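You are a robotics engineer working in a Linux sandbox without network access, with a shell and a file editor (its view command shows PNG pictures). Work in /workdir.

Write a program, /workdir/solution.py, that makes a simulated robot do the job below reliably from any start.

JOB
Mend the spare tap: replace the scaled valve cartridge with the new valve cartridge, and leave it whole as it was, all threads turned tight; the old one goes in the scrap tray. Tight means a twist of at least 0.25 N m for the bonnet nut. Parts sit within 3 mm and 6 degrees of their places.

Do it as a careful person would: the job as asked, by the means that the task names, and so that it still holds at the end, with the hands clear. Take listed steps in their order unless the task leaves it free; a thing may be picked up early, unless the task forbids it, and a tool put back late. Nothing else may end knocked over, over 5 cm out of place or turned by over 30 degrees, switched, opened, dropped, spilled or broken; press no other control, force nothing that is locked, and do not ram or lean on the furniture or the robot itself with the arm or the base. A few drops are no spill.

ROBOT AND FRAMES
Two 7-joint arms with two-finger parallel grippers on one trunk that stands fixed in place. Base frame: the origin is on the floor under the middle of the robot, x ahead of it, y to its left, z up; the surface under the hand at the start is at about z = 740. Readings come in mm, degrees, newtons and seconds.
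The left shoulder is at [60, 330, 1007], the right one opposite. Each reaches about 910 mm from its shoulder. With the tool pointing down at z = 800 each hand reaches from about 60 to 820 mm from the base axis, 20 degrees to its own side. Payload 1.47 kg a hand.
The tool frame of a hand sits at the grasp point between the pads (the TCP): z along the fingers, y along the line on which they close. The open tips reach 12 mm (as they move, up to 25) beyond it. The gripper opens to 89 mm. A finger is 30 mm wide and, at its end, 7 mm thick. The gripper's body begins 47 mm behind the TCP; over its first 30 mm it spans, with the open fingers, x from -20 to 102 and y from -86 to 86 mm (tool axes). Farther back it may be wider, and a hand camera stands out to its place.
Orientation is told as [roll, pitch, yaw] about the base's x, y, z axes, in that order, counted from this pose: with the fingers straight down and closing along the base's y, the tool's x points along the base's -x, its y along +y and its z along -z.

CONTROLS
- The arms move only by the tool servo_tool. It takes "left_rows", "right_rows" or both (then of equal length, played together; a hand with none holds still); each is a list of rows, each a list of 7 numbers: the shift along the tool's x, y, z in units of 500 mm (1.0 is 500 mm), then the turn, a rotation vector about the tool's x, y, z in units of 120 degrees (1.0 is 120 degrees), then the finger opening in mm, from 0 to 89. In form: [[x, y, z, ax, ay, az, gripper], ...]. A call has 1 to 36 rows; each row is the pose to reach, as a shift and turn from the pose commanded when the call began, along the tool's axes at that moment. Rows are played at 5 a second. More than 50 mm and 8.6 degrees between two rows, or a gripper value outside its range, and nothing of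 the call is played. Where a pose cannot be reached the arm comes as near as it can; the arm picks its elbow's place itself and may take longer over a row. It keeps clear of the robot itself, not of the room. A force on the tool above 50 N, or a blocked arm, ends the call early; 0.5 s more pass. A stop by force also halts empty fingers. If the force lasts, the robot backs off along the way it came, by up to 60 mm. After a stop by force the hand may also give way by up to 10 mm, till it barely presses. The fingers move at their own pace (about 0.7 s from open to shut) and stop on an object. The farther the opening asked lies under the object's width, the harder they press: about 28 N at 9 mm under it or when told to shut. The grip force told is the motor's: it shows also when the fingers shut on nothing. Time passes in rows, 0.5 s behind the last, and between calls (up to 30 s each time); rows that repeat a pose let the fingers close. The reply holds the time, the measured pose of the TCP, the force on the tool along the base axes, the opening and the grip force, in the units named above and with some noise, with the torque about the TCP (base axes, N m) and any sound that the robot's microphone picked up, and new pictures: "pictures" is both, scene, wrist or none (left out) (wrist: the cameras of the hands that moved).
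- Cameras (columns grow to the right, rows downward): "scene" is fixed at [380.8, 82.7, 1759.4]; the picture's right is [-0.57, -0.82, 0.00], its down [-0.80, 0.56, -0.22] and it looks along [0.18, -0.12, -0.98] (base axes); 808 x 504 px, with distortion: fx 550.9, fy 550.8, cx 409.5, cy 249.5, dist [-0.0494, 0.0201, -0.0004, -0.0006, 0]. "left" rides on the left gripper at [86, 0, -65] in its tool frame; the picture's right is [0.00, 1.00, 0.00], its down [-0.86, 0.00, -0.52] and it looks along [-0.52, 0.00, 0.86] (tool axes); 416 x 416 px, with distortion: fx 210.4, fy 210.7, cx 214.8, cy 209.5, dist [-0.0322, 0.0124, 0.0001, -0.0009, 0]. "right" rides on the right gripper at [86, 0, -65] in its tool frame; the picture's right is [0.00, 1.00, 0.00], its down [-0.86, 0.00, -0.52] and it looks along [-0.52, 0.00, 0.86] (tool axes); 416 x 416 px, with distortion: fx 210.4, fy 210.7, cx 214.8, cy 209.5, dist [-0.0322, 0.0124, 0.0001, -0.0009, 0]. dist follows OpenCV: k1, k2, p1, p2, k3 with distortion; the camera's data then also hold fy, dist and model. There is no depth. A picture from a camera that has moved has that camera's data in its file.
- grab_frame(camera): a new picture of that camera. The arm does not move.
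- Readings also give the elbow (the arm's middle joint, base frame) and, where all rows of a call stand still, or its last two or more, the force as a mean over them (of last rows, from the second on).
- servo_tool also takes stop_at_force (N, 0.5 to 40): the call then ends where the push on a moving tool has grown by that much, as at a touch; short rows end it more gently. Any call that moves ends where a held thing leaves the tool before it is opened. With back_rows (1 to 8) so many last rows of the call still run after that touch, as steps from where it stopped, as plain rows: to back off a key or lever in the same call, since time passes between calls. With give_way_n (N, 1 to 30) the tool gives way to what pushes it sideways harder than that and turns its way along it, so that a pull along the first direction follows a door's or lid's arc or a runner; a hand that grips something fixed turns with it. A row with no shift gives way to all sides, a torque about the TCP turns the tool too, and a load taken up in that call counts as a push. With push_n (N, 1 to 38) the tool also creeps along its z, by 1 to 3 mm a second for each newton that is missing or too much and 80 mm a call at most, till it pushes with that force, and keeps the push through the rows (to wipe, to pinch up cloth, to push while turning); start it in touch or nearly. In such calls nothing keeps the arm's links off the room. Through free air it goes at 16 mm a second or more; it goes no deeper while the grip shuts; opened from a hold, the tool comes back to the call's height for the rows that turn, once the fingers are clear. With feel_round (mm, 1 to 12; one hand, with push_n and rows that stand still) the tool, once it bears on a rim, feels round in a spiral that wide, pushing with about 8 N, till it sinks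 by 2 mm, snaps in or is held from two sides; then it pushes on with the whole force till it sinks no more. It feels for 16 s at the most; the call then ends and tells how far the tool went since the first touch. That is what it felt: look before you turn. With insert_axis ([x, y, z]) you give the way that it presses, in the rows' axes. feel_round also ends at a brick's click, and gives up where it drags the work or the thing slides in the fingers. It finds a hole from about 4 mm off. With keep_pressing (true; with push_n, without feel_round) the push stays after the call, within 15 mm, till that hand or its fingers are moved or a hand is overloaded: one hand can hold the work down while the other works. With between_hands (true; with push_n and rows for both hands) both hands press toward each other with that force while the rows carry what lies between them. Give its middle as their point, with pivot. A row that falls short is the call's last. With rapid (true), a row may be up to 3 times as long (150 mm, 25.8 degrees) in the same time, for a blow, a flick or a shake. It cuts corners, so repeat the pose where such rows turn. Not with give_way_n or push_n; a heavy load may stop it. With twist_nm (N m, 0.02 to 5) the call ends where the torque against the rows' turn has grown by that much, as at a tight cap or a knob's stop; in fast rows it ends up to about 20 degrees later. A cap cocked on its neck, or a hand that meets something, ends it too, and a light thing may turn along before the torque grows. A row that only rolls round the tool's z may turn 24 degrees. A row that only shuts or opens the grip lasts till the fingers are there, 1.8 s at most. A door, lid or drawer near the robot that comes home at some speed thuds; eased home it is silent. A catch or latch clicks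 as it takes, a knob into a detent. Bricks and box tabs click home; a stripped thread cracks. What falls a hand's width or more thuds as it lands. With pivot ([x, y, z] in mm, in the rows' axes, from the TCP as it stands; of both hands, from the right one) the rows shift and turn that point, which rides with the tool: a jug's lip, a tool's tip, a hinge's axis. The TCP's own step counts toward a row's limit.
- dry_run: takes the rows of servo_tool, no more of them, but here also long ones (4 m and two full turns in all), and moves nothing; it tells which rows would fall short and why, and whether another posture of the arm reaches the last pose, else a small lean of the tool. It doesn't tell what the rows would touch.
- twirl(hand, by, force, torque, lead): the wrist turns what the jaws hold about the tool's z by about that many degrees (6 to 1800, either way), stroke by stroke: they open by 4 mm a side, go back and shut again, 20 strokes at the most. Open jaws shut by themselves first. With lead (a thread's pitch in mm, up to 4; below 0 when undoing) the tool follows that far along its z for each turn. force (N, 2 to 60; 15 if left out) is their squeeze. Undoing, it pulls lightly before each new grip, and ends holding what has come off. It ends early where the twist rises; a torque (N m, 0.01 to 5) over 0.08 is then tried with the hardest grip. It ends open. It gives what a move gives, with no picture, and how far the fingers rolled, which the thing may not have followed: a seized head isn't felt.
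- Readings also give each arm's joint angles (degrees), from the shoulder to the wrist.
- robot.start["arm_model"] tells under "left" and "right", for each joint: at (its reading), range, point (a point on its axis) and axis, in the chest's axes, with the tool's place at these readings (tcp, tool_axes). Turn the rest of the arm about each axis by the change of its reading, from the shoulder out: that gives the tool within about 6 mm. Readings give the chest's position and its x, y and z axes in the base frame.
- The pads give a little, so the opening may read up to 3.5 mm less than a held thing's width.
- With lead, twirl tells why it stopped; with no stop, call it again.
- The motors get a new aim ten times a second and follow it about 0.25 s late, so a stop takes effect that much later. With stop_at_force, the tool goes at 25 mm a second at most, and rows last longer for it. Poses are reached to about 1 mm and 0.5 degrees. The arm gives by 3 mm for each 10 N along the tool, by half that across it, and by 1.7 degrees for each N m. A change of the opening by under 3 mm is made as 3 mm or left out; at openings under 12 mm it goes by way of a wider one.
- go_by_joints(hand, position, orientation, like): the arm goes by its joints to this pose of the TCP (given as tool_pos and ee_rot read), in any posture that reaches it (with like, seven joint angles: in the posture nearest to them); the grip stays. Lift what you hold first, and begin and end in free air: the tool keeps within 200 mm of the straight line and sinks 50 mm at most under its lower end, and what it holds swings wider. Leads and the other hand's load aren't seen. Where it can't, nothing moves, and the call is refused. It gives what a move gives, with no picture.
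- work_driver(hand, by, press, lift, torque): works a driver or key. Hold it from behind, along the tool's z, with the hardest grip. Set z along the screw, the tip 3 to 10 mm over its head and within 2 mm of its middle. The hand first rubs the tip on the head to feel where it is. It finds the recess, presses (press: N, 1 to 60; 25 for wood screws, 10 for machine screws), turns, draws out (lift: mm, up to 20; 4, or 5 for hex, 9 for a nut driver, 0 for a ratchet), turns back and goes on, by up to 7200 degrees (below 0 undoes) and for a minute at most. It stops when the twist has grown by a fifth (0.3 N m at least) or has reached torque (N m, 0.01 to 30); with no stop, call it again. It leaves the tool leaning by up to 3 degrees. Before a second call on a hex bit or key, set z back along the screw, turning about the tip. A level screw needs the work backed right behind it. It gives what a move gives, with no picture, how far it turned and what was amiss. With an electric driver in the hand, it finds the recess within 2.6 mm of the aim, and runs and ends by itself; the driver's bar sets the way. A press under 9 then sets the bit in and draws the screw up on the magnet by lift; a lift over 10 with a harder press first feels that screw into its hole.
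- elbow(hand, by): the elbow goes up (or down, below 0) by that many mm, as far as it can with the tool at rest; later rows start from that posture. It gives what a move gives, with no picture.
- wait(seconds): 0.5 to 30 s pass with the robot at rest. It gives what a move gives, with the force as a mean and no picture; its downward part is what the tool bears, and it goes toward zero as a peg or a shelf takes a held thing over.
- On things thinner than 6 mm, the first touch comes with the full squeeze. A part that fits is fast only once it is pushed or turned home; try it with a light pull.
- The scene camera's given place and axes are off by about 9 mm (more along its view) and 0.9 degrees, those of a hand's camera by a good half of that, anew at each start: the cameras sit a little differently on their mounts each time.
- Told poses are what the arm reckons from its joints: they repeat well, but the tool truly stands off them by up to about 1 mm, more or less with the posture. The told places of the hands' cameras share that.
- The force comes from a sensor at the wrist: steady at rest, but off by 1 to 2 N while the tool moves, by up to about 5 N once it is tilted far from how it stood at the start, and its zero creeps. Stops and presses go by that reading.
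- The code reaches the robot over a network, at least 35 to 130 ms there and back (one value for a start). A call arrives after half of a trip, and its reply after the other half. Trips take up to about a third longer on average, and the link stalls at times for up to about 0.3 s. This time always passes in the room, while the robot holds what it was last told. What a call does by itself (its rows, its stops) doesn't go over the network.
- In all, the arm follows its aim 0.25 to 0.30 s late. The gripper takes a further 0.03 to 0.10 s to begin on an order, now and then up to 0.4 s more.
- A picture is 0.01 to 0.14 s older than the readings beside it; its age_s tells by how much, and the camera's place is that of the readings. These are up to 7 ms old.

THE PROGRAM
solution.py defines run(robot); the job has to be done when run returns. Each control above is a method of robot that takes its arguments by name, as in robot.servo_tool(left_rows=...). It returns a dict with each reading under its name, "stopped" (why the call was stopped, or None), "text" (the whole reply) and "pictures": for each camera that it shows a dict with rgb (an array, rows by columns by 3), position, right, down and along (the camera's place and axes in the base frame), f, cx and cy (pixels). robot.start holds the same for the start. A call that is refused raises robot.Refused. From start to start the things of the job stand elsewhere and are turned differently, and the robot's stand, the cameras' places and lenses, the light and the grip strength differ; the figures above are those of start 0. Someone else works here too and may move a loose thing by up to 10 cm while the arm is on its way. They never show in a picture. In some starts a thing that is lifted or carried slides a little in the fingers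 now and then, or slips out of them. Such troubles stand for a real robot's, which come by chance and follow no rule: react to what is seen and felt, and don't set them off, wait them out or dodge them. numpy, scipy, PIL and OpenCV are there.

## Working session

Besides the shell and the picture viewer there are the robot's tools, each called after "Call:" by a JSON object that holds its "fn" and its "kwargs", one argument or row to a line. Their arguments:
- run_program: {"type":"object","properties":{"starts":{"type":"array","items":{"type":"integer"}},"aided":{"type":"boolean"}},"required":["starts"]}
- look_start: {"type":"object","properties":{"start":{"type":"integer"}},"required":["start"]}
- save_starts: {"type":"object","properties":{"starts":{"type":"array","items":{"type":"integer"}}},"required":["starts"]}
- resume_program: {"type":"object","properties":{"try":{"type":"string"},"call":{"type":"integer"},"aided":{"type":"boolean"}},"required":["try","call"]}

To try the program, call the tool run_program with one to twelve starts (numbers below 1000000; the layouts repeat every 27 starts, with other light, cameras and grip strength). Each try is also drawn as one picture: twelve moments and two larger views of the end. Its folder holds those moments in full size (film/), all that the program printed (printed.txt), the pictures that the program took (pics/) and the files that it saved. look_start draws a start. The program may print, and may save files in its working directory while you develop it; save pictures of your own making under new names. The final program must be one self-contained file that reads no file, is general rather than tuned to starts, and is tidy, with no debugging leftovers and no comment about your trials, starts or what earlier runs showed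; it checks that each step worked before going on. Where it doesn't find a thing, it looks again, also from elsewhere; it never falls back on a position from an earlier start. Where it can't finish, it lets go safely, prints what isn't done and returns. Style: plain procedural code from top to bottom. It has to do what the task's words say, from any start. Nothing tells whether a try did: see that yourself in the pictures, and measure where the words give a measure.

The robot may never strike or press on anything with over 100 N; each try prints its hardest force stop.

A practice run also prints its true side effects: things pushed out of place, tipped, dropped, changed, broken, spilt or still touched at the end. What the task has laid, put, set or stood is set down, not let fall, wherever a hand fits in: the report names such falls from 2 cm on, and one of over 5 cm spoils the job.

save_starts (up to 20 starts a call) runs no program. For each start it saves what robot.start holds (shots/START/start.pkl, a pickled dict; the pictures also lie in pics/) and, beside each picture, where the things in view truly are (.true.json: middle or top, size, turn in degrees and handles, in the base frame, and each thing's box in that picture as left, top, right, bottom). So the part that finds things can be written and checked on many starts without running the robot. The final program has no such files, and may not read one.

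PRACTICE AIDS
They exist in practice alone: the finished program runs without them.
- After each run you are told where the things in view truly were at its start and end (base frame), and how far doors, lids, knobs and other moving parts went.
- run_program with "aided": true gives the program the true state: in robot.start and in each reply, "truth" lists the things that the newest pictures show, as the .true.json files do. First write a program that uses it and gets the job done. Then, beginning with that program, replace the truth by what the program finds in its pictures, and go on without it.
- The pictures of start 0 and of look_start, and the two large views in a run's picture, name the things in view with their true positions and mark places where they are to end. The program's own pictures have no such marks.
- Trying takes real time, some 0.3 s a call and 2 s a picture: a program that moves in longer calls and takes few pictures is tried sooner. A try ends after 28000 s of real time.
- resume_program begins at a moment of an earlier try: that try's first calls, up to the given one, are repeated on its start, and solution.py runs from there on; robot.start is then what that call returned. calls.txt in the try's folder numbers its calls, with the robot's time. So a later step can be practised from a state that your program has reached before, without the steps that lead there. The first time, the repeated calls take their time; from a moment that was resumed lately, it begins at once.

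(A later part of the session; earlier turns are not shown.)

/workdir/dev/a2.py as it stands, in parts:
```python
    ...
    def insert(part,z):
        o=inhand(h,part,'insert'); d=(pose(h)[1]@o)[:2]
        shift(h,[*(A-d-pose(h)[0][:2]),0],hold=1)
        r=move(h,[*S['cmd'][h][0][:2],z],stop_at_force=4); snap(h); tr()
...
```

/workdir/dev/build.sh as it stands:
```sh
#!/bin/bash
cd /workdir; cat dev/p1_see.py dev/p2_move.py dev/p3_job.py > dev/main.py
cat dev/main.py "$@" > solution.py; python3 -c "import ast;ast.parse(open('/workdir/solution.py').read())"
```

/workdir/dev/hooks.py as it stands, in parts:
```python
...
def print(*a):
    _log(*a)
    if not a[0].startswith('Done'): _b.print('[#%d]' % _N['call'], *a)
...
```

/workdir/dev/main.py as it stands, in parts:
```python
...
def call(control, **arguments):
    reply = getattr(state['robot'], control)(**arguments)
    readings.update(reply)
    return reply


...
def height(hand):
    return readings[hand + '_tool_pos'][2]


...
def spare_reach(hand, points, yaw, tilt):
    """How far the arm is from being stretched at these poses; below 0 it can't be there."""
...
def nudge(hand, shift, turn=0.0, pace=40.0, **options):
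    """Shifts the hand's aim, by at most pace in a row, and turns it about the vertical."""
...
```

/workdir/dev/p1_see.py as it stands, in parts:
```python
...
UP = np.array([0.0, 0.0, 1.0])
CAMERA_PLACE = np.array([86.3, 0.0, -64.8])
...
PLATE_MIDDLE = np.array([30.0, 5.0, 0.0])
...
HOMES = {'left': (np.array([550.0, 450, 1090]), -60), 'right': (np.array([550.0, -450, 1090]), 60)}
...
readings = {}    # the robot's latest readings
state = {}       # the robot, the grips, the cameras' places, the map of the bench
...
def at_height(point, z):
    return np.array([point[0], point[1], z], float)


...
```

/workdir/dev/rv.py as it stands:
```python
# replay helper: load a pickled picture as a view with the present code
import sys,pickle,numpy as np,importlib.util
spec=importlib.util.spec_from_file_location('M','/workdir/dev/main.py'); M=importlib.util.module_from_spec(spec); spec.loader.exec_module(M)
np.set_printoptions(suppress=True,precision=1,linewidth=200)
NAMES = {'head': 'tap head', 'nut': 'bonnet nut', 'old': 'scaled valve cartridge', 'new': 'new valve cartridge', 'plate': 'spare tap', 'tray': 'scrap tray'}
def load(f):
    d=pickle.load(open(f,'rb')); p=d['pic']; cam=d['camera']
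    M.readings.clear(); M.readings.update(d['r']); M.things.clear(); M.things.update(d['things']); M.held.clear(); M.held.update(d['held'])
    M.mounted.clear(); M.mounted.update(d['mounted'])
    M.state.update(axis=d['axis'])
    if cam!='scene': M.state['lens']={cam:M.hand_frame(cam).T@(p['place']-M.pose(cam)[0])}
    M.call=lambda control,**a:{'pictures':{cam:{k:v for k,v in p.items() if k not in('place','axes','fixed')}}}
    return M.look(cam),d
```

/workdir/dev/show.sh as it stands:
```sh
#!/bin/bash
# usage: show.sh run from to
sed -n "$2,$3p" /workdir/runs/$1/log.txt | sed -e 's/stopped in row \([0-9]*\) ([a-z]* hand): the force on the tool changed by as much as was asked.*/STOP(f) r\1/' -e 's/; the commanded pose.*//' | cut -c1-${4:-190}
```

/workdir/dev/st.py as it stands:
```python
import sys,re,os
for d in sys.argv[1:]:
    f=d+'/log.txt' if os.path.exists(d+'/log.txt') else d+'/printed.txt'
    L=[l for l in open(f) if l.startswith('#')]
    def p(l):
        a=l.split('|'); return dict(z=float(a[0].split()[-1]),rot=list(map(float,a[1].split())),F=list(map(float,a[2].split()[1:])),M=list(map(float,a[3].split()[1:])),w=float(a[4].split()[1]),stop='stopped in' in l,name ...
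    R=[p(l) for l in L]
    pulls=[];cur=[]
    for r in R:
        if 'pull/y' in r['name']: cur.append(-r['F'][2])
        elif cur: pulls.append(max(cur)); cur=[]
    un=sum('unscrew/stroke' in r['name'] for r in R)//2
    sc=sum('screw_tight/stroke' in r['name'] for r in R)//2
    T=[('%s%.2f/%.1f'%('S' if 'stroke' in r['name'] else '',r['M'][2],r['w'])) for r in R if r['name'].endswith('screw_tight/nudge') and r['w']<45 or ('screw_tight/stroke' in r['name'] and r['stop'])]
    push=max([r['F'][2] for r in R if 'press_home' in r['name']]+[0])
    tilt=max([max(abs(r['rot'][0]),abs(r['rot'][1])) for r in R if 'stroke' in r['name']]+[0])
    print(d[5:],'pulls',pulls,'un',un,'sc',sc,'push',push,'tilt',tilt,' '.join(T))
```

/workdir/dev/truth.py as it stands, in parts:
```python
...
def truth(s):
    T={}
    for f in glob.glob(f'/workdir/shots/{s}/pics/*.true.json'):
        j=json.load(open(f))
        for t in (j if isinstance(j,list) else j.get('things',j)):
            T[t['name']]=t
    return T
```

Call:
{"fn": "run_program", "kwargs": {
  "starts": [2,5,9,22,23,25],
  "aided": true
}}

```text
start 2: the program ran to its end; ended at 474 s after 295 calls; force stops 0; side effects: none; picture: runs/025_start2/film.png
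truly, at the start (base frame, mm): spare tap middle [703.0, -281.0, 845.0], turned -133.0 degrees; new valve cartridge middle [649.0, -518.0, 772.0], turned 88.0 degrees; tap head middle [719.0, -254.0, 827.0], turned -133.0 degrees; scrap top [747.0, -22.0, 744.0], turned -91.0 degrees; scrap tray middle [747.0, -22.0, 755.0], turned -91.0 degrees; red tea towel middle [686.0, 176.0, 762.0], its own corners [[726.0, 158.0, 741.0], [781.0, 89.0, 784.0], [626.0, 151.0, 741.0], [687.0, 293.0, 741.0]], 21% lying open; spares tray middle [678.0, -549.0, 746.0], turned -92.0 degrees
truly, at the end (base frame, mm): spare tap middle [703.0, -280.0, 845.0], turned -133.0 degrees; new valve cartridge middle [719.0, -254.0, 820.0], turned 88.0 degrees; bonnet nut middle [718.0, -254.0, 822.0], turned -99.0 degrees; tap head middle [580.0, -140.0, 769.0], turned -133.0 degrees; scaled valve cartridge middle [744.0, -26.0, 772.0], turned -45.0 degrees; scrap top [747.0, -22.0, 744.0], turned -91.0 degrees; spares tray middle [678.0, -548.0, 746.0], turned -92.0 degrees; red tea towel middle [686.0, 176.0, 762.0], its own corners [[726.0, 158.0, 741.0], [781.0, 89.0, 784.0], [626.0, 151.0, 741.0], [687.0, 293.0, 741.0]], 21% lying open
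[#289] TWIST turned 4 tap 0 undone 26: 0.10 -0.08 0.32 0.39 0.27 0.23 0.27 0.10 0.15 0.03 -0.03 0.02 0.02 0.02 0.01 -0.02
[#289] Stopped: test. Not done: screw the bonnet nut on tight; press the tap head on.

start 5: the program ran to its end; ended at 468 s after 287 calls; force stops 0; side effects: none; picture: runs/025_start5/film.png
truly, at the start (base frame, mm): spare tap middle [575.0, -98.0, 845.0], turned -48.0 degrees; new valve cartridge middle [700.0, -325.0, 772.0], turned 90.0 degrees; tap head middle [550.0, -80.0, 827.0], turned -48.0 degrees; scrap top [765.0, 140.0, 744.0], turned -76.0 degrees
truly, at the end (base frame, mm): spare tap middle [575.0, -98.0, 845.0], turned -48.0 degrees; new valve cartridge middle [550.0, -79.0, 820.0], turned 92.0 degrees; bonnet nut middle [550.0, -80.0, 822.0], turned -27.0 degrees; tap head middle [421.0, -159.0, 769.0], turned -49.0 degrees; scaled valve cartridge middle [762.0, 141.0, 772.0], turned -33.0 degrees; scrap top [765.0, 140.0, 744.0], turned -76.0 degrees; red tea towel middle [736.0, 376.0, 762.0], its own corners [[776.0, 358.0, 741.0], [831.0, 289.0, 784.0], [676.0, 351.0, 741.0], [736.0, 493.0, 741.0]], 21% lying open; spares tray middle [730.0, -355.0, 746.0], turned -90.0 degrees
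[#281] TWIST turned 9 tap 0 undone 29: 0.19 0.38 0.33 0.14 0.17 0.07 0.07 0.01 0.01 0.03 0.04 0.03 0.02 0.02 0.02 -0.02
[#281] Stopped: test. Not done: screw the bonnet nut on tight; press the tap head on.

start 9: the program ran to its end; ended at 472 s after 289 calls; force stops 0; side effects: none; picture: runs/025_start9/film.png
truly, at the start (base frame, mm): spare tap middle [600.0, -39.0, 845.0], turned -140.0 degrees; new valve cartridge middle [629.0, -310.0, 772.0], turned 81.0 degrees; tap head middle [619.0, -15.0, 827.0], turned -140.0 degrees; scrap top [665.0, 151.0, 744.0], turned -87.0 degrees; scrap tray middle [665.0, 151.0, 755.0], turned -87.0 degrees; red tea towel middle [686.0, 375.0, 762.0], its own corners [[727.0, 357.0, 741.0], [781.0, 288.0, 784.0], [626.0, 351.0, 741.0], [687.0, 492.0, 741.0]], 21% lying open
truly, at the end (base frame, mm): spare tap middle [600.0, -39.0, 845.0], turned -140.0 degrees; new valve cartridge middle [619.0, -15.0, 820.0], turned 79.0 degrees; bonnet nut middle [619.0, -15.0, 822.0], turned -126.0 degrees; tap head middle [479.0, 81.0, 769.0], turned -140.0 degrees; scaled valve cartridge middle [660.0, 148.0, 772.0], turned 163.0 degrees; scrap top [665.0, 151.0, 744.0], turned -87.0 degrees; red tea towel middle [686.0, 375.0, 762.0], its own corners [[727.0, 357.0, 741.0], [781.0, 288.0, 784.0], [626.0, 351.0, 741.0], [687.0, 492.0, 741.0]], 21% lying open; spares tray middle [653.0, -344.0, 746.0], turned -99.0 degrees
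[#282] TWIST turned 27 tap 0 undone 28: 0.22 0.23 0.55 0.03 -0.08 -0.07 0.11 0.10 -0.06 -0.00 0.03 0.02 -0.04 -0.04 0.04 0.03
[#282] Stopped: test. Not done: screw the bonnet nut on tight; press the tap head on.

start 22: the program ran to its end; ended at 107 s after 70 calls; force stops 0; side effects: st head is still touched; picture: runs/025_start22/film.png
truly, at the start (base frame, mm): spare tap middle [628.0, -3.0, 845.0], turned -66.0 degrees; new valve cartridge middle [676.0, -264.0, 772.0], turned 86.0 degrees; tap head middle [610.0, 22.0, 827.0], turned -66.0 degrees; scrap top [838.0, 192.0, 744.0], turned -95.0 degrees
truly, at the end (base frame, mm): spare tap middle [609.0, 0.0, 845.0], turned -55.0 degrees; new valve cartridge middle [676.0, -264.0, 772.0], turned 86.0 degrees; bonnet nut middle [587.0, 21.0, 822.0], turned -54.0 degrees; tap head middle [507.0, 133.0, 778.0], turned -57.0 degrees; scaled valve cartridge middle [587.0, 21.0, 820.0], turned -55.0 degrees; scrap top [838.0, 192.0, 744.0], turned -95.0 degrees; scrap tray middle [838.0, 192.0, 755.0], turned -95.0 degrees; red tea towel middle [736.0, 425.0, 762.0], its own corners [[777.0, 407.0, 741.0], [831.0, 338.0, 784.0], [676.0, 401.0, 741.0], [737.0, 542.0, 741.0]], 21% lying open
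[#30] Setback: something is in the way under the tap head.
[#34] Setback: something is in the way under the tap head.
[#38] Setback: something is in the way under the tap head.
[#42] Setback: something is in the way under the tap head.
[#46] Setback: something is in the way under the tap head.
[#50] Setback: something is in the way under the tap head.
[#54] Setback: something is in the way under the tap head.
[#58] Setback: something is in the way under the tap head.
[#58] Stopped: it went wrong too often. Not done: pull the tap head off; unscrew the bonnet nut; pull the old cartridge out; put the old cartridge in the scrap tray; put the new cartridge in; screw the bonnet nut on tight; press the tap head on.
[#62] While withdrawing: something is in the way under the tap head.
[#66] While withdrawing: something is in the way under the tap head.
[#70] While withdrawing: something is in the way under the tap head.

start 23: the program ran to its end; ended at 443 s after 271 calls; force stops 0; side effects: none; picture: runs/025_start23/film.png
truly, at the start (base frame, mm): spare tap middle [616.0, -180.0, 845.0], turned -40.0 degrees; new valve cartridge middle [643.0, -419.0, 772.0], turned 100.0 degrees; tap head middle [589.0, -165.0, 827.0], turned -40.0 degrees; scrap top [681.0, 51.0, 744.0], turned -65.0 degrees
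truly, at the end (base frame, mm): spare tap middle [616.0, -180.0, 845.0], turned -41.0 degrees; new valve cartridge middle [589.0, -165.0, 820.0], turned 101.0 degrees; bonnet nut middle [589.0, -165.0, 822.0], turned -23.0 degrees; tap head middle [461.0, -260.0, 769.0], turned -40.0 degrees; scaled valve cartridge middle [662.0, 34.0, 772.0], turned -140.0 degrees; scrap top [681.0, 51.0, 744.0], turned -65.0 degrees; spares tray middle [676.0, -443.0, 746.0], turned -79.0 degrees; red tea towel middle [686.0, 276.0, 762.0], its own corners [[726.0, 258.0, 741.0], [781.0, 189.0, 784.0], [626.0, 251.0, 741.0], [687.0, 393.0, 741.0]], 21% lying open
[#265] TWIST turned 9 tap 0 undone 28: 0.11 0.28 0.44 0.28 0.19 0.18 0.12 0.02 -0.01 -0.00 0.02 0.03 0.02 0.01 0.04 0.03
[#265] Stopped: test. Not done: screw the bonnet nut on tight; press the tap head on.

start 25: the program ran to its end; ended at 448 s after 274 calls; force stops 0; side effects: none; picture: runs/025_start25/film.png
truly, at the start (base frame, mm): spare tap middle [519.0, -23.0, 845.0], turned -84.0 degrees; new valve cartridge middle [589.0, -275.0, 772.0], turned 84.0 degrees; tap head middle [509.0, 6.0, 827.0], turned -84.0 degrees; scrap top [592.0, 214.0, 744.0], turned -69.0 degrees; scrap tray middle [592.0, 214.0, 755.0], turned -69.0 degrees
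truly, at the end (base frame, mm): spare tap middle [518.0, -23.0, 845.0], turned -84.0 degrees; new valve cartridge middle [509.0, 6.0, 820.0], turned 84.0 degrees; bonnet nut middle [509.0, 6.0, 822.0], turned -66.0 degrees; tap head middle [340.0, 41.0, 769.0], turned -84.0 degrees; scaled valve cartridge middle [590.0, 214.0, 772.0], turned -162.0 degrees; scrap top [592.0, 214.0, 744.0], turned -69.0 degrees; red tea towel middle [636.0, 426.0, 762.0], its own corners [[676.0, 408.0, 741.0], [731.0, 338.0, 784.0], [576.0, 401.0, 741.0], [636.0, 543.0, 741.0]], 21% lying open; spares tray middle [616.0, -308.0, 746.0], turned -96.0 degrees; scrap tray middle [592.0, 214.0, 755.0], turned -69.0 degrees
[#268] TWIST turned 10 tap 0 undone 29: -0.02 0.47 0.28 0.33 0.09 0.05 0.02 -0.01 -0.00 0.03 0.03 -0.04 0.02 0.04 0.03 -0.03
[#268] Stopped: test. Not done: screw the bonnet nut on tight; press the tap head on.
```

```bash
cd /workdir; dev/show.sh 025_start22 8 48 170
```

```text
Done: find the tap, the scrap tray and the new cartridge.
#7 t16 r take_off/extract/set_opening 549.9 -449.9 1090.0 | 0.0 0.0 60.0 |F 0.3 0.1 -0.2 |M -0.01 0.05 0.0 |w 71.9 0.0  
#8 t20 r visit_tap/travel/move 510.2 -162.1 971.3 | 0.2 0.1 -154.3 |F 0.2 0.5 -0.2 |M -0.05 0.01 -0.01 |w 71.9 0.0  J9 1 11 114 0 63 -4 
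#9 t24 r visit_tap/travel/move 485.8 10.4 900.1 | 0.1 0.0 -67.0 |F -0.2 0.0 -0.1 |M -0.01 -0.02 0.0 |w 71.9 0.0  J12 20 29 105 -11 57 -66 
   FIT pic4 extract/visit_tap/see_tap plate 1.26 [627.5  -5.8 752. ] up 1.0 head -66 axis err [ 0.9 -2.5] yaw err -0.2
#11 t25 r extract/visit_tap/move 610.7 19.3 899.4 | -0.3 0.1 -65.9 |F 0.0 0.3 -0.3 |M -0.04 0.01 0.0 |w 71.9 0.1  
   FIT pic5 extract/visit_tap/see_tap plate 1.51 [625.9  -6.3 752. ] up 1.0 head -67 axis err [-0.4 -2.8] yaw err -0.9
   FIT pic5 take_off/extract/learn_axis head 1.65 [610.3  21.4 827. ] up 1.0 head 0 err [ 0.3 -0.6  0. ] truth tilt 0 yaw -66.0
#13 t26 r take_off/extract/move 610.8 21.0 900.4 | -0.1 0.1 -67.0 |F 0.2 0.1 -0.2 |M 0.0 0.03 0.01 |w 71.9 0.1  
#14 t27 r take_off/extract/move 609.9 22.4 900.6 | -0.1 0.1 -67.0 |F 0.2 0.2 0.0 |M -0.03 0.04 0.0 |w 71.9 0.1  
#15 t28 r take_off/extract/move 610.9 21.3 899.6 | 0.4 -0.1 -67.0 |F 0.1 0.3 0.0 |M -0.06 0.02 0.0 |w 71.9 0.0  
#16 t29 r take_off/extract/move 609.7 21.2 899.4 | -0.1 0.1 -67.0 |F 0.1 0.3 0.0 |M -0.05 0.02 0.01 |w 71.9 0.1  
#17 t30 r take_off/extract/move 610.7 21.3 900.6 | -0.1 0.1 -67.0 |F -0.2 0.3 0.1 |M -0.03 -0.02 0.0 |w 71.9 0.1  
#18 t36 r extract/lower/nudge 610.7 21.5 836.5 | -0.1 0.1 -67.0 |F -0.1 0.2 0.1 |M -0.04 -0.01 -0.01 |w 71.9 0.0  
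#19 t37 r extract/take_hold/set_opening 609.7 21.3 837.4 | -0.3 0.0 -66.6 |F -2.3 0.0 0.2 |M -0.06 0.33 -0.02 |w 50.8 27.2  
#20 t38 r pull/yield_sideways/nudge 609.7 21.3 837.4 | -0.3 0.0 -66.6 |F -2.0 0.7 -1.9 |M -0.06 0.33 -0.02 |w 50.8 27.3  
#21 t40 r pull/yield_sideways/nudge 609.6 21.3 837.4 | -0.2 0.0 -66.6 |F 2.7 3.4 -7.6 |M 0.0 0.28 -0.04 |w 50.8 27.4  
#22 t40 r pull/yield_sideways/nudge 609.7 21.3 837.4 | -0.3 0.0 -66.6 |F -1.2 -0.4 -11.1 |M -0.02 0.24 0.0 |w 50.8 27.5  
#23 t42 r pull/yield_sideways/nudge 609.6 21.3 837.5 | -0.3 0.0 -66.6 |F -0.2 -1.0 -15.1 |M 0.0 0.17 0.0 |w 50.8 27.7  
#24 t42 r pull/yield_sideways/nudge 611.5 22.4 852.4 | 0.6 -0.2 -66.5 |F -2.1 -2.9 -0.1 |M -0.14 0.11 0.02 |w 50.8 27.6  heard: pop
#25 t44 r take_off/extract/nudge 611.1 22.9 897.4 | 0.2 -0.3 -66.5 |F 0.2 0.7 2.8 |M -0.09 0.03 -0.01 |w 50.8 28.6  
#26 t45 r take_off/leave_tap/nudge 610.4 21.4 897.0 | 0.0 -0.3 -66.5 |F 0.0 0.6 -0.5 |M -0.08 0.0 0.0 |w 50.8 28.1  
#27 t47 r take_off/leave_tap/move 488.9 13.7 899.9 | -0.1 0.5 -67.0 |F 0.1 0.4 -0.6 |M -0.05 0.02 0.01 |w 52.4 28.3  
#28 t49 r set_down/travel/move 460.4 -20.3 820.3 | 0.4 -0.2 -67.0 |F -0.1 0.2 -0.8 |M -0.05 -0.02 -0.02 |w 52.4 27.9  J11 20 27 119 -14 42 -65 
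#29 t50 r set_down/lower/nudge 460.1 -20.1 809.8 | 0.2 -0.2 -67.0 |F 0.0 0.2 0.4 |M -0.03 -0.01 -0.01 |w 52.4 27.9  STOP(f) r6
#30 t52 r set_down/lower/nudge 460.2 -20.0 809.8 | 0.2 -0.2 -67.0 |F 0.1 0.1 0.3 |M -0.05 0.01 0.01 |w 52.4 28.3  STOP(f) r3
Setback: something is in the way under the tap head.
#31 t53 r let_go/nudge 460.5 -20.1 850.5 | 0.2 -0.2 -67.0 |F 0.2 0.1 -0.7 |M -0.01 0.04 0.0 |w 52.4 27.5  
#32 t54 r set_down/travel/move 480.0 -80.1 819.3 | -0.2 0.0 -67.1 |F 0.0 -0.1 -0.2 |M 0.03 0.0 -0.01 |w 52.4 28.1  J5 17 26 123 -11 41 -73 
#33 t56 r set_down/lower/nudge 480.2 -79.9 809.7 | -0.1 -0.1 -67.1 |F 0.2 0.1 -0.4 |M -0.01 -0.02 0.01 |w 52.4 28.2  STOP(f) r6
#34 t57 r set_down/lower/nudge 479.8 -79.9 809.7 | -0.2 -0.1 -67.1 |F 0.4 -0.1 0.0 |M -0.01 0.04 0.0 |w 52.4 28.1  STOP(f) r3
Setback: something is in the way under the tap head.
#35 t58 r let_go/nudge 479.2 -80.0 850.6 | -0.2 -0.1 -67.1 |F 0.2 0.0 -0.7 |M 0.01 0.04 0.0 |w 52.4 27.9  
#36 t60 r set_down/travel/move 420.5 -100.5 818.0 | -0.1 -0.1 -67.1 |F -0.1 0.0 -0.5 |M 0.0 -0.01 0.02 |w 52.4 27.7  J3 7 28 136 -5 37 -76 
#37 t61 r set_down/lower/nudge 420.8 -99.3 809.8 | -0.2 -0.1 -67.1 |F 0.2 0.1 0.1 |M -0.05 0.05 0.0 |w 52.4 28.2  STOP(f) r6
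#38 t62 r set_down/lower/nudge 421.0 -99.2 809.8 | -0.2 -0.1 -67.1 |F 0.1 0.1 -0.3 |M -0.03 0.0 0.0 |w 52.4 27.9  STOP(f) r2
Setback: something is in the way under the tap head.
#39 t64 r let_go/nudge 420.4 -100.3 850.5 | 0.1 0.0 -67.1 |F 0.1 0.4 -0.5 |M -0.05 0.02 0.01 |w 52.4 27.5  
#40 t65 r set_down/travel/move 439.8 -160.3 818.3 | 0.1 -0.1 -67.1 |F 0.2 0.1 -0.6 |M -0.01 0.04 0.0 |w 52.4 27.9  J-1 4 25 139 -3 36 -86 
#41 t67 r set_down/lower/nudge 439.9 -159.9 809.8 | 0.1 0.0 -67.1 |F 0.1 0.1 0.3 |M -0.04 0.03 0.0 |w 52.4 28.0  STOP(f) r6
#42 t68 r set_down/lower/nudge 440.1 -159.8 809.8 | 0.1 0.0 -67.1 |F 0.4 0.1 -0.5 |M -0.01 0.02 0.01 |w 52.4 27.7  STOP(f) r3
```

View /workdir/runs/025_start22/film.png

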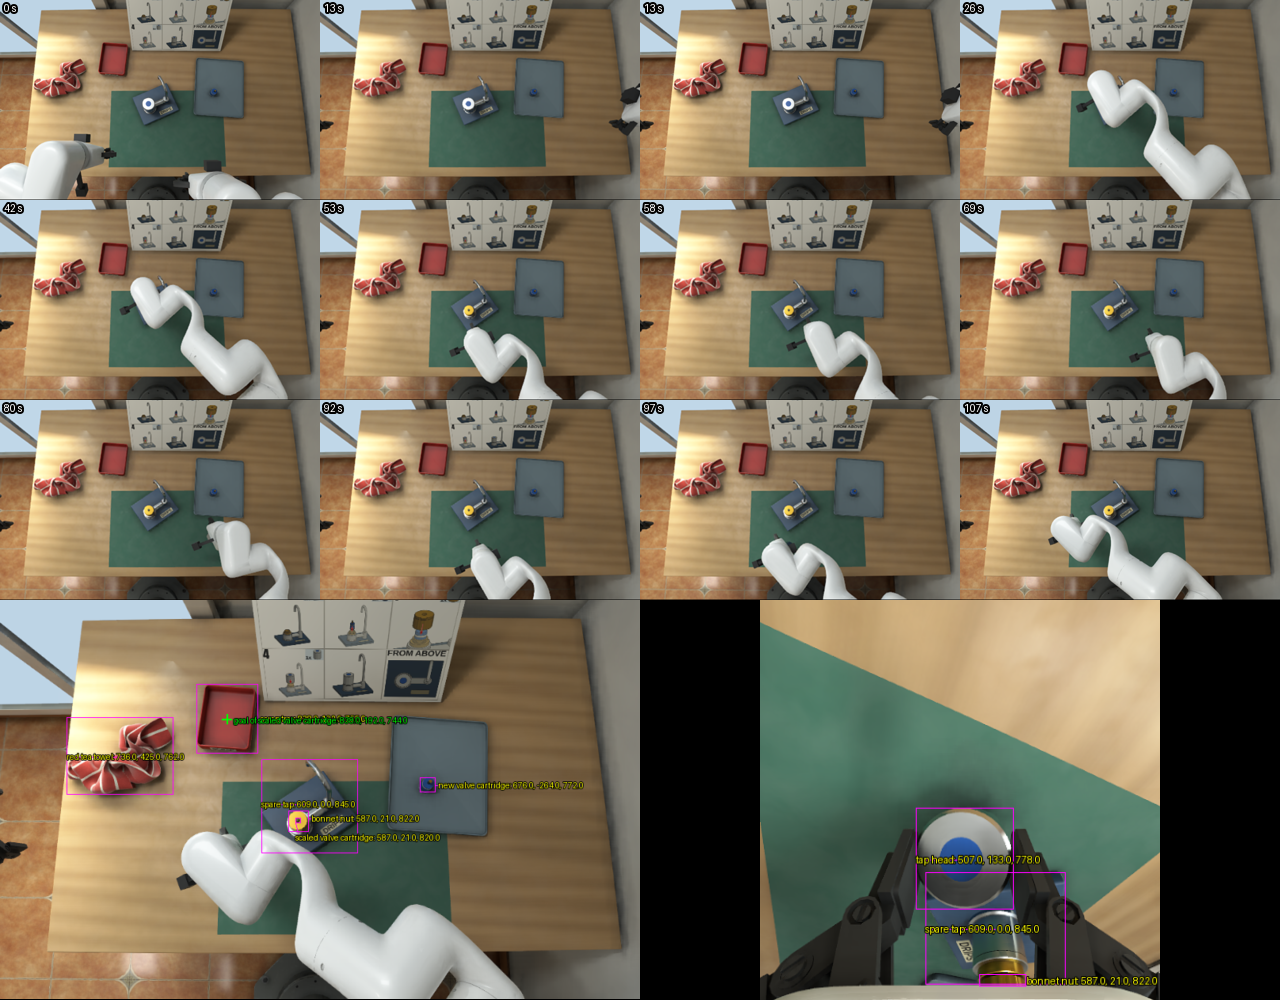

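```bash
cd /workdir; cat > dev/x1.py <<'EOF'

def run(robot):
    r = robot.grab_frame(camera='right')
    print(r['right_tool_pos'], r['right_width'], r['right_contact_force'], [t for t in r['truth'] if t['name'] in ('tap head', 'bonnet nut', 'spare tap')])
EOF
dev/build.sh dev/x1.py; grep -B12 -A3 "^Setback" runs/021_start11/log.txt | cut -c1-200
```

```text
#93 t161 l extract/unscrew/nudge 682.8 61.4 836.3 | -0.2 0.1 -56.4 |F 0.3 -0.1 0.0 |M -0.01 0.04 0.04 |w 40.0 28.4  
#94 t164 l extract/unscrew/stroke 683.1 61.3 835.9 | 0.0 0.2 -160.6 |F 0.0 0.3 0.0 |M -0.05 0.02 0.01 |w 39.2 27.7  
#95 t166 l extract/unscrew/stroke 683.1 61.5 836.2 | -0.2 0.3 -56.2 |F -0.7 0.3 0.1 |M -0.08 0.05 0.0 |w 39.2 27.8  
#96 t167 l unscrew/yield_sideways/nudge 683.0 61.5 836.2 | 0.0 0.3 -56.3 |F 0.0 0.5 0.0 |M -0.07 0.01 0.01 |w 39.2 27.8  
#97 t168 l extract/unscrew/nudge 683.5 61.4 840.5 | 0.0 0.3 -56.3 |F -0.4 0.2 -0.9 |M -0.04 -0.04 0.01 |w 39.2 27.9  
#98 t170 l pull/yield_sideways/nudge 683.1 61.6 842.5 | 0.0 0.3 -56.3 |F -0.4 0.5 -0.9 |M -0.07 -0.05 0.01 |w 39.2 27.4  
#99 t171 l pull/yield_sideways/nudge 683.2 61.4 844.6 | 0.0 0.3 -56.3 |F -0.2 0.2 -1.0 |M -0.03 -0.02 0.0 |w 39.2 27.7  
#100 t172 l pull/yield_sideways/nudge 682.9 61.8 846.6 | 0.0 0.3 -56.3 |F -0.3 0.6 -1.0 |M -0.08 -0.04 0.0 |w 39.2 28.0  
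#101 t173 l take_off/extract/nudge 683.1 61.7 900.1 | 0.0 0.3 -56.3 |F -0.2 0.4 -0.8 |M -0.06 -0.01 0.0 |w 39.2 28.3  
#102 t174 l take_off/leave_tap/nudge 683.1 61.7 899.7 | 0.0 0.3 -56.3 |F -0.2 0.4 -1.3 |M -0.06 0.0 0.01 |w 39.2 27.8  
#103 t176 l take_off/leave_tap/move 585.7 133.7 900.0 | 0.1 -0.2 -108.2 |F -0.1 0.2 -1.2 |M -0.03 0.02 0.01 |w 39.2 27.4  
#104 t179 l set_down/travel/move 459.9 41.8 805.1 | 0.0 0.3 -78.5 |F 0.1 0.5 0.1 |M -0.08 0.03 0.01 |w 0.0 22.5  J26 18 10 122 -5 39 141 stopped in row 5 (left hand): the held thing left the tool; the
Setback: the bonnet nut slipped out of the fingers.
#105 t180 l let_go/set_opening 460.0 41.9 805.1 | 0.0 0.3 -78.5 |F 0.2 0.3 -0.1 |M -0.05 0.04 0.01 |w 20.0 0.0  
#106 t181 l let_go/nudge 459.9 41.2 849.9 | 0.1 0.3 -78.5 |F 0.0 0.4 0.0 |M -0.06 0.01 0.01 |w 20.0 0.1  
#107 t185 l rest/travel/move 550.3 450.8 1089.3 | -0.1 -0.2 -60.1 |F -0.2 0.2 -0.2 |M -0.03 -0.03 0.0 |w 20.0 0.1  J-1 5 -13 90 1 84 104 
```

Call:
{"fn": "resume_program", "kwargs": {
  "try": "025_start22",
  "call": 25,
  "aided": true
}}

```text
start 22: the program crashed; ended at 44 s after 1 calls; force stops 0; side effects: st head is still touched; picture: runs/026_start22/film.png
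truly, at the start (base frame, mm): spare tap middle [628.0, -3.0, 845.0], turned -66.0 degrees; new valve cartridge middle [676.0, -264.0, 772.0], turned 86.0 degrees; tap head middle [610.0, 22.0, 827.0], turned -66.0 degrees; scrap top [838.0, 192.0, 744.0], turned -95.0 degrees
truly, at the end (base frame, mm): spare tap middle [628.0, -3.0, 845.0], turned -66.0 degrees; new valve cartridge middle [676.0, -264.0, 772.0], turned 86.0 degrees; bonnet nut middle [610.0, 22.0, 822.0], turned -66.0 degrees; tap head middle [611.0, 24.0, 865.0], turned -67.0 degrees; scrap top [838.0, 192.0, 744.0], turned -95.0 degrees; scrap tray middle [838.0, 192.0, 755.0], turned -95.0 degrees; spares tray middle [703.0, -296.0, 746.0], turned -94.0 degrees; red tea towel middle [736.0, 425.0, 762.0], its own corners [[777.0, 407.0, 741.0], [831.0, 338.0, 784.0], [676.0, 401.0, 741.0], [737.0, 542.0, 741.0]], 21% lying open; tap leaflet middle [979.0, -102.0, 873.0], turned -91.0 degrees
Traceback (most recent call last):
  File "solution.py", line 1205, in run
    print(r['right_tool_pos'], r['right_width'], r['right_contact_force'], [t for t in r['truth'] if t['name'] in ('tap head', 'bonnet nut', 'spare tap')])
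          ~^^^^^^^^^^^^^^^^^^
KeyError: 'right_tool_pos'
```

```bash
cd /workdir; cat > dev/x1.py <<'EOF'

def run(robot):
    readings.update(robot.start)
    hand = 'right'
    state.update(robot=robot, busy=hand, worker='right', axis=-PLATE_MIDDLE, taken=[], missed=[], tare=np.zeros(3),
                 opening={h: 0 for h in HOMES}, lens={h: CAMERA_PLACE for h in HOMES})
    def show():
        T = {t['name']: t for t in call('grab_frame', camera=hand)['truth']}; t = T['tap head']
        print(readings['clock'], readings[hand + '_tool_pos'], readings[hand + '_contact_force'], readings[hand + '_width'], t['centre'], t['tilt'], 'off %.0f' % (height(hand) - t['centre'][2]))
    show()
    for k in range(12):
        nudge(hand, UP * 6); show()
EOF
dev/build.sh dev/x1.py
```

```text
(no output)
```

Call:
{"fn": "resume_program", "kwargs": {
  "try": "025_start22",
  "call": 24,
  "aided": true
}}

```text
start 22: the program ran to its end; ended at 57 s after 25 calls; force stops 0; side effects: st head is still touched; picture: runs/027_start22/film.png
truly, at the start (base frame, mm): spare tap middle [628.0, -3.0, 845.0], turned -66.0 degrees; new valve cartridge middle [676.0, -264.0, 772.0], turned 86.0 degrees; tap head middle [610.0, 22.0, 827.0], turned -66.0 degrees; scrap top [838.0, 192.0, 744.0], turned -95.0 degrees
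truly, at the end (base frame, mm): spare tap middle [628.0, -3.0, 845.0], turned -66.0 degrees; new valve cartridge middle [676.0, -264.0, 772.0], turned 86.0 degrees; bonnet nut middle [610.0, 22.0, 822.0], turned -66.0 degrees; tap head middle [610.0, 22.0, 880.0], turned -68.0 degrees; scrap top [838.0, 192.0, 744.0], turned -95.0 degrees; scrap tray middle [838.0, 192.0, 755.0], turned -95.0 degrees; spares tray middle [703.0, -296.0, 746.0], turned -94.0 degrees; red tea towel middle [736.0, 425.0, 762.0], its own corners [[777.0, 407.0, 741.0], [831.0, 338.0, 784.0], [676.0, 401.0, 741.0], [737.0, 542.0, 741.0]], 21% lying open; tap leaflet middle [979.0, -102.0, 873.0], turned -91.0 degrees
42.5 [611.2, 22.3, 852.2] [-2.1, -2.9, -0.1] 50.8 [611.0, 23.0, 842.0] 1 off 10
43.7 [611.4, 22.3, 856.9] [-2.9, -2.9, -1.0] 50.8 [612.0, 23.0, 847.0] 1 off 10
44.9 [611.6, 22.1, 862.4] [-2.1, -3.3, -2.3] 50.8 [612.0, 23.0, 852.0] 0 off 10
46.5 [610.6, 22.5, 867.1] [0.6, 0.8, 2.4] 51.3 [610.0, 22.0, 829.0] 2 off 38
47.6 [609.9, 21.9, 870.5] [0.7, 0.6, -0.9] 51.3 [610.0, 22.0, 832.0] 2 off 38
48.7 [610.2, 22.0, 877.0] [0.3, 0.2, -0.7] 51.3 [610.0, 22.0, 838.0] 2 off 39
49.8 [610.6, 22.0, 883.0] [0.5, 0.4, -0.4] 51.3 [610.0, 22.0, 844.0] 2 off 39
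51.1 [610.1, 21.8, 888.7] [0.6, 0.4, -0.5] 51.3 [610.0, 22.0, 850.0] 2 off 39
52.2 [610.3, 21.7, 895.1] [0.3, 0.3, -0.7] 51.3 [610.0, 22.0, 856.0] 2 off 39
53.3 [610.2, 21.7, 901.1] [0.0, -0.1, -0.7] 51.3 [610.0, 22.0, 862.0] 2 off 39
54.4 [610.4, 21.6, 907.2] [0.4, 0.1, -0.5] 51.3 [610.0, 22.0, 869.0] 2 off 38
55.5 [610.1, 22.6, 912.2] [0.3, -0.2, -0.7] 51.3 [610.0, 22.0, 874.0] 2 off 38
56.6 [610.0, 22.2, 918.3] [0.1, 0.2, -0.6] 51.3 [610.0, 22.0, 880.0] 2 off 38
```

```bash
cd /workdir; cat > /tmp/reach.py <<'EOF'
import sys; sys.path.insert(0,'/workdir/dev')
from rv import *
from truth import truth
o=[]
for s in range(27):
    T=truth(s); p=np.array(T['tap head']['centre'],float)
    o.append((s,p[:2],[[round(float(M.spare_reach(h,M.at_height(p,z),0,0))) for z in (900,930)] for h in ('right','left')]))
for x in sorted(o,key=lambda x:max(x[2][0][1],x[2][1][1]))[:8]: print(x)
print([ (x[0],x[2]) for x in o if x[2][0][1]<25])
EOF
python3 /tmp/reach.py; cat dev/truth.py; ls shots | head -80 | tr '\n' ' '
```

```text
(17, array([681., -13.]), [[6, -1], [-6, -13]])
(6, array([695., -91.]), [[24, 17], [-57, -64]])
(11, array([683.,  61.]), [[-31, -38], [24, 17]])
(24, array([ 699., -107.]), [[26, 19], [-69, -76]])
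(2, array([ 719., -254.]), [[39, 32], [-174, -179]])
(14, array([653., -45.]), [[44, 37], [2, -5]])
(10, array([ 691., -148.]), [[46, 38], [-86, -93]])
(16, array([640.,  46.]), [[12, 5], [56, 48]])
[(6, [[24, 17], [-57, -64]]), (11, [[-31, -38], [24, 17]]), (16, [[12, 5], [56, 48]]), (17, [[6, -1], [-6, -13]]), (20, [[14, 7], [118, 109]]), (24, [[26, 19], [-69, -76]])]
import json,glob
def truth(s):
    T={}
    for f in glob.glob(f'/workdir/shots/{s}/pics/*.true.json'):
        j=json.load(open(f))
        for t in (j if isinstance(j,list) else j.get('things',j)):
            T[t['name']]=t
    return T
0 1 10 11 12 13 14 15 16 17 18 19 2 20 21 22 23 24 25 26 3 4 5 6 7 8 9 
```

```bash
cd /workdir; python3 dev/st.py runs/025_start{2,5,9,23,25}; for s in 2 5 9 23 25; do grep "screw_tight/stroke.*stopped" runs/025_start$s/log.txt | cut -c1-80; done
cat > dev/x1.py <<'EOF'

def run(robot):
    readings.update(robot.start)
    hand = 'right'
    state.update(robot=robot, busy=hand, worker='right', axis=-PLATE_MIDDLE, taken=[], missed=[], tare=np.zeros(3),
                 opening={h: 0 for h in HOMES}, lens={h: CAMERA_PLACE for h in HOMES})
    def show():
        m = readings[hand + '_moment'][2]; w = readings[hand + '_width']
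        T = {t['name']: t for t in call('grab_frame', camera=hand)['truth']}
        return '%.0f[%.0f,%.0f]:%.2f/%.1f' % (readings[hand + '_ee_rot'][2], T['bonnet nut']['yaw'] - T['spare tap']['yaw'], T['spare tap']['yaw'], m, w)
    print(show())
    for turn, n in ((-1.5, 22), (2, 20)):
        out = []
        for k in range(n):
            nudge(hand, np.zeros(3), turn); out.append(show())
        print(turn, *out)
EOF
dev/build.sh dev/x1.py
```

```text
025_start2 pulls [17.1, 1.4, 12.2] un 11 sc 11 push 14.1 tilt 0.5 S-0.17/40.0 0.25/40.0 0.11/40.0 0.26/40.0 0.25/40.0 0.33/40.0 0.36/40.0 0.33/40.0 0.34/40.0 0.23/40.0 0.16/39.7 0.23/39.7 0.15/39.7 0.16/39.7 0.05/39.2 0.02/38.9 0.10/38.9 0.29/38.3 0.28/38.9 0.56/38.9 0.50/38.9 0.56/38.9 0.46/39.2
025_start5 pulls [14.8, 1.0, 12.7] un 11 sc 11 push 15.9 tilt 0.6 S-0.15/40.0 0.14/40.0 0.19/40.0 0.32/40.0 0.28/40.0 0.29/39.5 0.22/39.5 0.25/39.5 0.18/39.5 0.09/39.3 0.09/39.3 0.01/38.7 0.22/38.5 0.43/38.7 0.50/38.7 0.45/38.7 0.58/38.7
025_start9 pulls [13.8, 1.1, 14.3] un 11 sc 11 push 14.0 tilt 0.4 S-0.07/40.0 0.12/40.0 0.07/40.0 0.35/40.0 0.34/40.0 0.27/40.0 0.28/40.0 0.17/40.0 0.22/39.7 0.19/39.7 0.25/39.7 0.11/39.2 0.12/39.2 0.13/38.9 0.06/38.9 0.44/38.9 0.54/38.9 0.54/38.9 0.33/38.9 0.49/38.9
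025_start23 pulls [11.7, 0.9, 6.5] un 13 sc 13 push 15.3 tilt 0.5 S-0.18/38.8 0.31/38.8 0.43/38.8 0.38/38.8 0.55/38.8 0.54/39.2
025_start25 pulls [12.9, 1.5, 6.5] un 11 sc 11 push 15.7 tilt 0.4 S-0.09/38.5 0.11/38.5 0.13/38.5 0.33/38.5 0.32/38.8 0.45/38.8 0.55/38.8 0.61/38.8 0.54/38.8
#247 t418 r put_on/screw_tight/stroke 717.9 -253.5 833.2 | -0.1 0.0 -112.2 |F 0.
#245 t421 r put_on/screw_tight/stroke 549.5 -79.4 832.7 | -0.1 -0.3 -49.4 |F -2.
#243 t420 r put_on/screw_tight/stroke 620.0 -15.0 833.0 | 0.1 0.2 -143.3 |F -0.5
#240 t406 r put_on/screw_tight/stroke 588.5 -164.3 832.3 | -0.4 0.2 -62.1 |F -1.
#240 t408 r put_on/screw_tight/stroke 508.5 5.9 832.7 | 0.0 0.0 -70.6 |F -1.9 -2
```

Call:
{"fn": "resume_program", "kwargs": {
  "try": "025_start25",
  "call": 240,
  "aided": true
}}

```text
start 25: the program ran to its end; ended at 454 s after 85 calls; force stops 0; side effects: st nut is still touched; picture: runs/028_start25/film.png
truly, at the start (base frame, mm): spare tap middle [519.0, -23.0, 845.0], turned -84.0 degrees; new valve cartridge middle [589.0, -275.0, 772.0], turned 84.0 degrees; tap head middle [509.0, 6.0, 827.0], turned -84.0 degrees; scrap top [592.0, 214.0, 744.0], turned -69.0 degrees; scrap tray middle [592.0, 214.0, 755.0], turned -69.0 degrees
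truly, at the end (base frame, mm): spare tap middle [518.0, -23.0, 845.0], turned -84.0 degrees; new valve cartridge middle [509.0, 6.0, 820.0], turned 84.0 degrees; bonnet nut middle [509.0, 6.0, 822.0], turned -80.0 degrees; tap head middle [340.0, 41.0, 769.0], turned -84.0 degrees; scaled valve cartridge middle [590.0, 214.0, 772.0], turned -162.0 degrees; scrap top [592.0, 214.0, 744.0], turned -69.0 degrees; scrap tray middle [592.0, 214.0, 755.0], turned -69.0 degrees; red tea towel middle [636.0, 426.0, 762.0], its own corners [[676.0, 408.0, 741.0], [731.0, 338.0, 784.0], [576.0, 401.0, 741.0], [636.0, 543.0, 741.0]], 21% lying open; spares tray middle [616.0, -308.0, 746.0], turned -96.0 degrees; tap leaflet middle [896.0, -44.0, 873.0], turned -90.0 degrees
-71[-2,-84]:-0.09/38.5
-1.5 -71[-2,-84]:0.02/38.5 -73[-4,-84]:0.29/38.5 -74[-5,-84]:0.39/38.5 -75[-6,-84]:0.27/38.8 -77[-7,-84]:0.25/38.8 -78[-8,-84]:0.44/38.8 -80[-10,-84]:0.54/38.8 -81[-11,-84]:0.59/38.8 -82[-11,-84]:0.54/38.8 -84[-12,-84]:0.58/39.2 -86[-12,-84]:0.55/39.2 -87[-12,-84]:0.39/39.5 -89[-12,-84]:0.47/39.5 -90[-13,-84]:0.38/39.5 -92[-13,-84]:0.48/39.5 -93[-13,-84]:0.52/39.9 -95[-13,-84]:0.42/39.9 -96[-14,-84]:0.32/39.9 -98[-14,-84]:0.26/39.9 -99[-14,-84]:0.18/39.9 -101[-14,-84]:0.37/39.9 -102[-14,-84]:0.16/39.5
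2 -102[-14,-84]:-0.53/39.9 -100[-13,-84]:-0.34/39.9 -98[-13,-84]:-0.25/39.9 -96[-13,-84]:-0.38/39.9 -93[-13,-84]:-0.17/39.9 -92[-13,-84]:-0.22/39.5 -89[-12,-84]:-0.13/39.5 -87[-12,-84]:-0.21/39.5 -85[-12,-84]:-0.04/39.2 -83[-12,-84]:-0.05/38.8 -81[-12,-84]:-0.32/38.8 -80[-12,-84]:-0.42/38.8 -78[-10,-84]:-0.34/38.8 -76[-8,-84]:-0.43/38.8 -74[-6,-84]:-0.20/38.8 -71[-4,-84]:-0.22/38.8 -69[-2,-84]:-0.21/38.8 -67[0,-84]:0.01/38.8 -65[2,-84]:-0.04/38.8 -63[4,-84]:-0.04/38.8
```

Call:
{"fn": "resume_program", "kwargs": {
  "try": "025_start9",
  "call": 243,
  "aided": true
}}

```text
start 9: the program ran to its end; ended at 466 s after 85 calls; force stops 0; side effects: st nut is still touched; picture: runs/029_start9/film.png
truly, at the start (base frame, mm): spare tap middle [600.0, -39.0, 845.0], turned -140.0 degrees; new valve cartridge middle [629.0, -310.0, 772.0], turned 81.0 degrees; tap head middle [619.0, -15.0, 827.0], turned -140.0 degrees; scrap top [665.0, 151.0, 744.0], turned -87.0 degrees; scrap tray middle [665.0, 151.0, 755.0], turned -87.0 degrees; red tea towel middle [686.0, 375.0, 762.0], its own corners [[727.0, 357.0, 741.0], [781.0, 288.0, 784.0], [626.0, 351.0, 741.0], [687.0, 492.0, 741.0]], 21% lying open
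truly, at the end (base frame, mm): spare tap middle [600.0, -39.0, 845.0], turned -140.0 degrees; new valve cartridge middle [619.0, -15.0, 820.0], turned 79.0 degrees; bonnet nut middle [619.0, -15.0, 822.0], turned -123.0 degrees; tap head middle [479.0, 81.0, 769.0], turned -140.0 degrees; scaled valve cartridge middle [660.0, 148.0, 772.0], turned 163.0 degrees; scrap top [665.0, 151.0, 744.0], turned -87.0 degrees; scrap tray middle [665.0, 151.0, 755.0], turned -87.0 degrees; tap leaflet middle [928.0, -76.0, 873.0], turned -92.0 degrees; spares tray middle [653.0, -344.0, 746.0], turned -99.0 degrees; red tea towel middle [686.0, 375.0, 762.0], its own corners [[727.0, 357.0, 741.0], [781.0, 288.0, 784.0], [626.0, 351.0, 741.0], [687.0, 492.0, 741.0]], 21% lying open
-143[-4,-140]:-0.07/40.0
-1.5 -144[-5,-140]:0.01/40.0 -146[-6,-140]:0.29/40.0 -147[-8,-140]:0.42/40.0 -148[-8,-140]:0.41/40.0 -150[-9,-140]:0.34/40.0 -152[-9,-140]:0.23/40.0 -153[-9,-140]:0.34/39.7 -154[-9,-140]:0.19/39.7 -156[-9,-140]:0.18/39.7 -158[-9,-140]:0.29/39.7 -159[-9,-140]:0.17/39.2 -161[-9,-140]:0.11/39.2 -162[-9,-140]:0.14/38.9 -164[-9,-140]:0.08/38.9 -165[-10,-140]:0.39/38.3 -166[-10,-140]:0.41/38.9 -168[-12,-140]:0.56/38.9 -169[-13,-140]:0.47/38.9 -171[-14,-140]:0.59/38.9 -172[-14,-140]:0.43/38.9 -174[-15,-140]:0.40/39.2 -175[-15,-140]:0.47/39.2
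2 -174[-15,-140]:-0.11/39.2 -172[-15,-140]:-0.08/38.9 -170[-15,-140]:-0.25/38.9 -169[-15,-140]:-0.37/38.9 -167[-14,-140]:-0.56/38.9 -165[-11,-140]:-0.14/38.9 -162[-9,-140]:-0.04/38.9 -160[-7,-140]:-0.01/38.9 -158[-5,-140]:0.07/38.9 -156[-3,-140]:-0.15/38.9 -154[-1,-140]:-0.10/38.9 -152[1,-140]:0.05/38.9 -150[3,-140]:-0.04/38.9 -148[5,-140]:-0.05/38.9 -146[7,-140]:0.01/38.9 -144[9,-140]:-0.04/38.9 -142[11,-140]:-0.02/38.9 -140[13,-140]:0.04/38.9 -138[15,-140]:-0.04/38.9 -136[17,-140]:0.01/38.9
```

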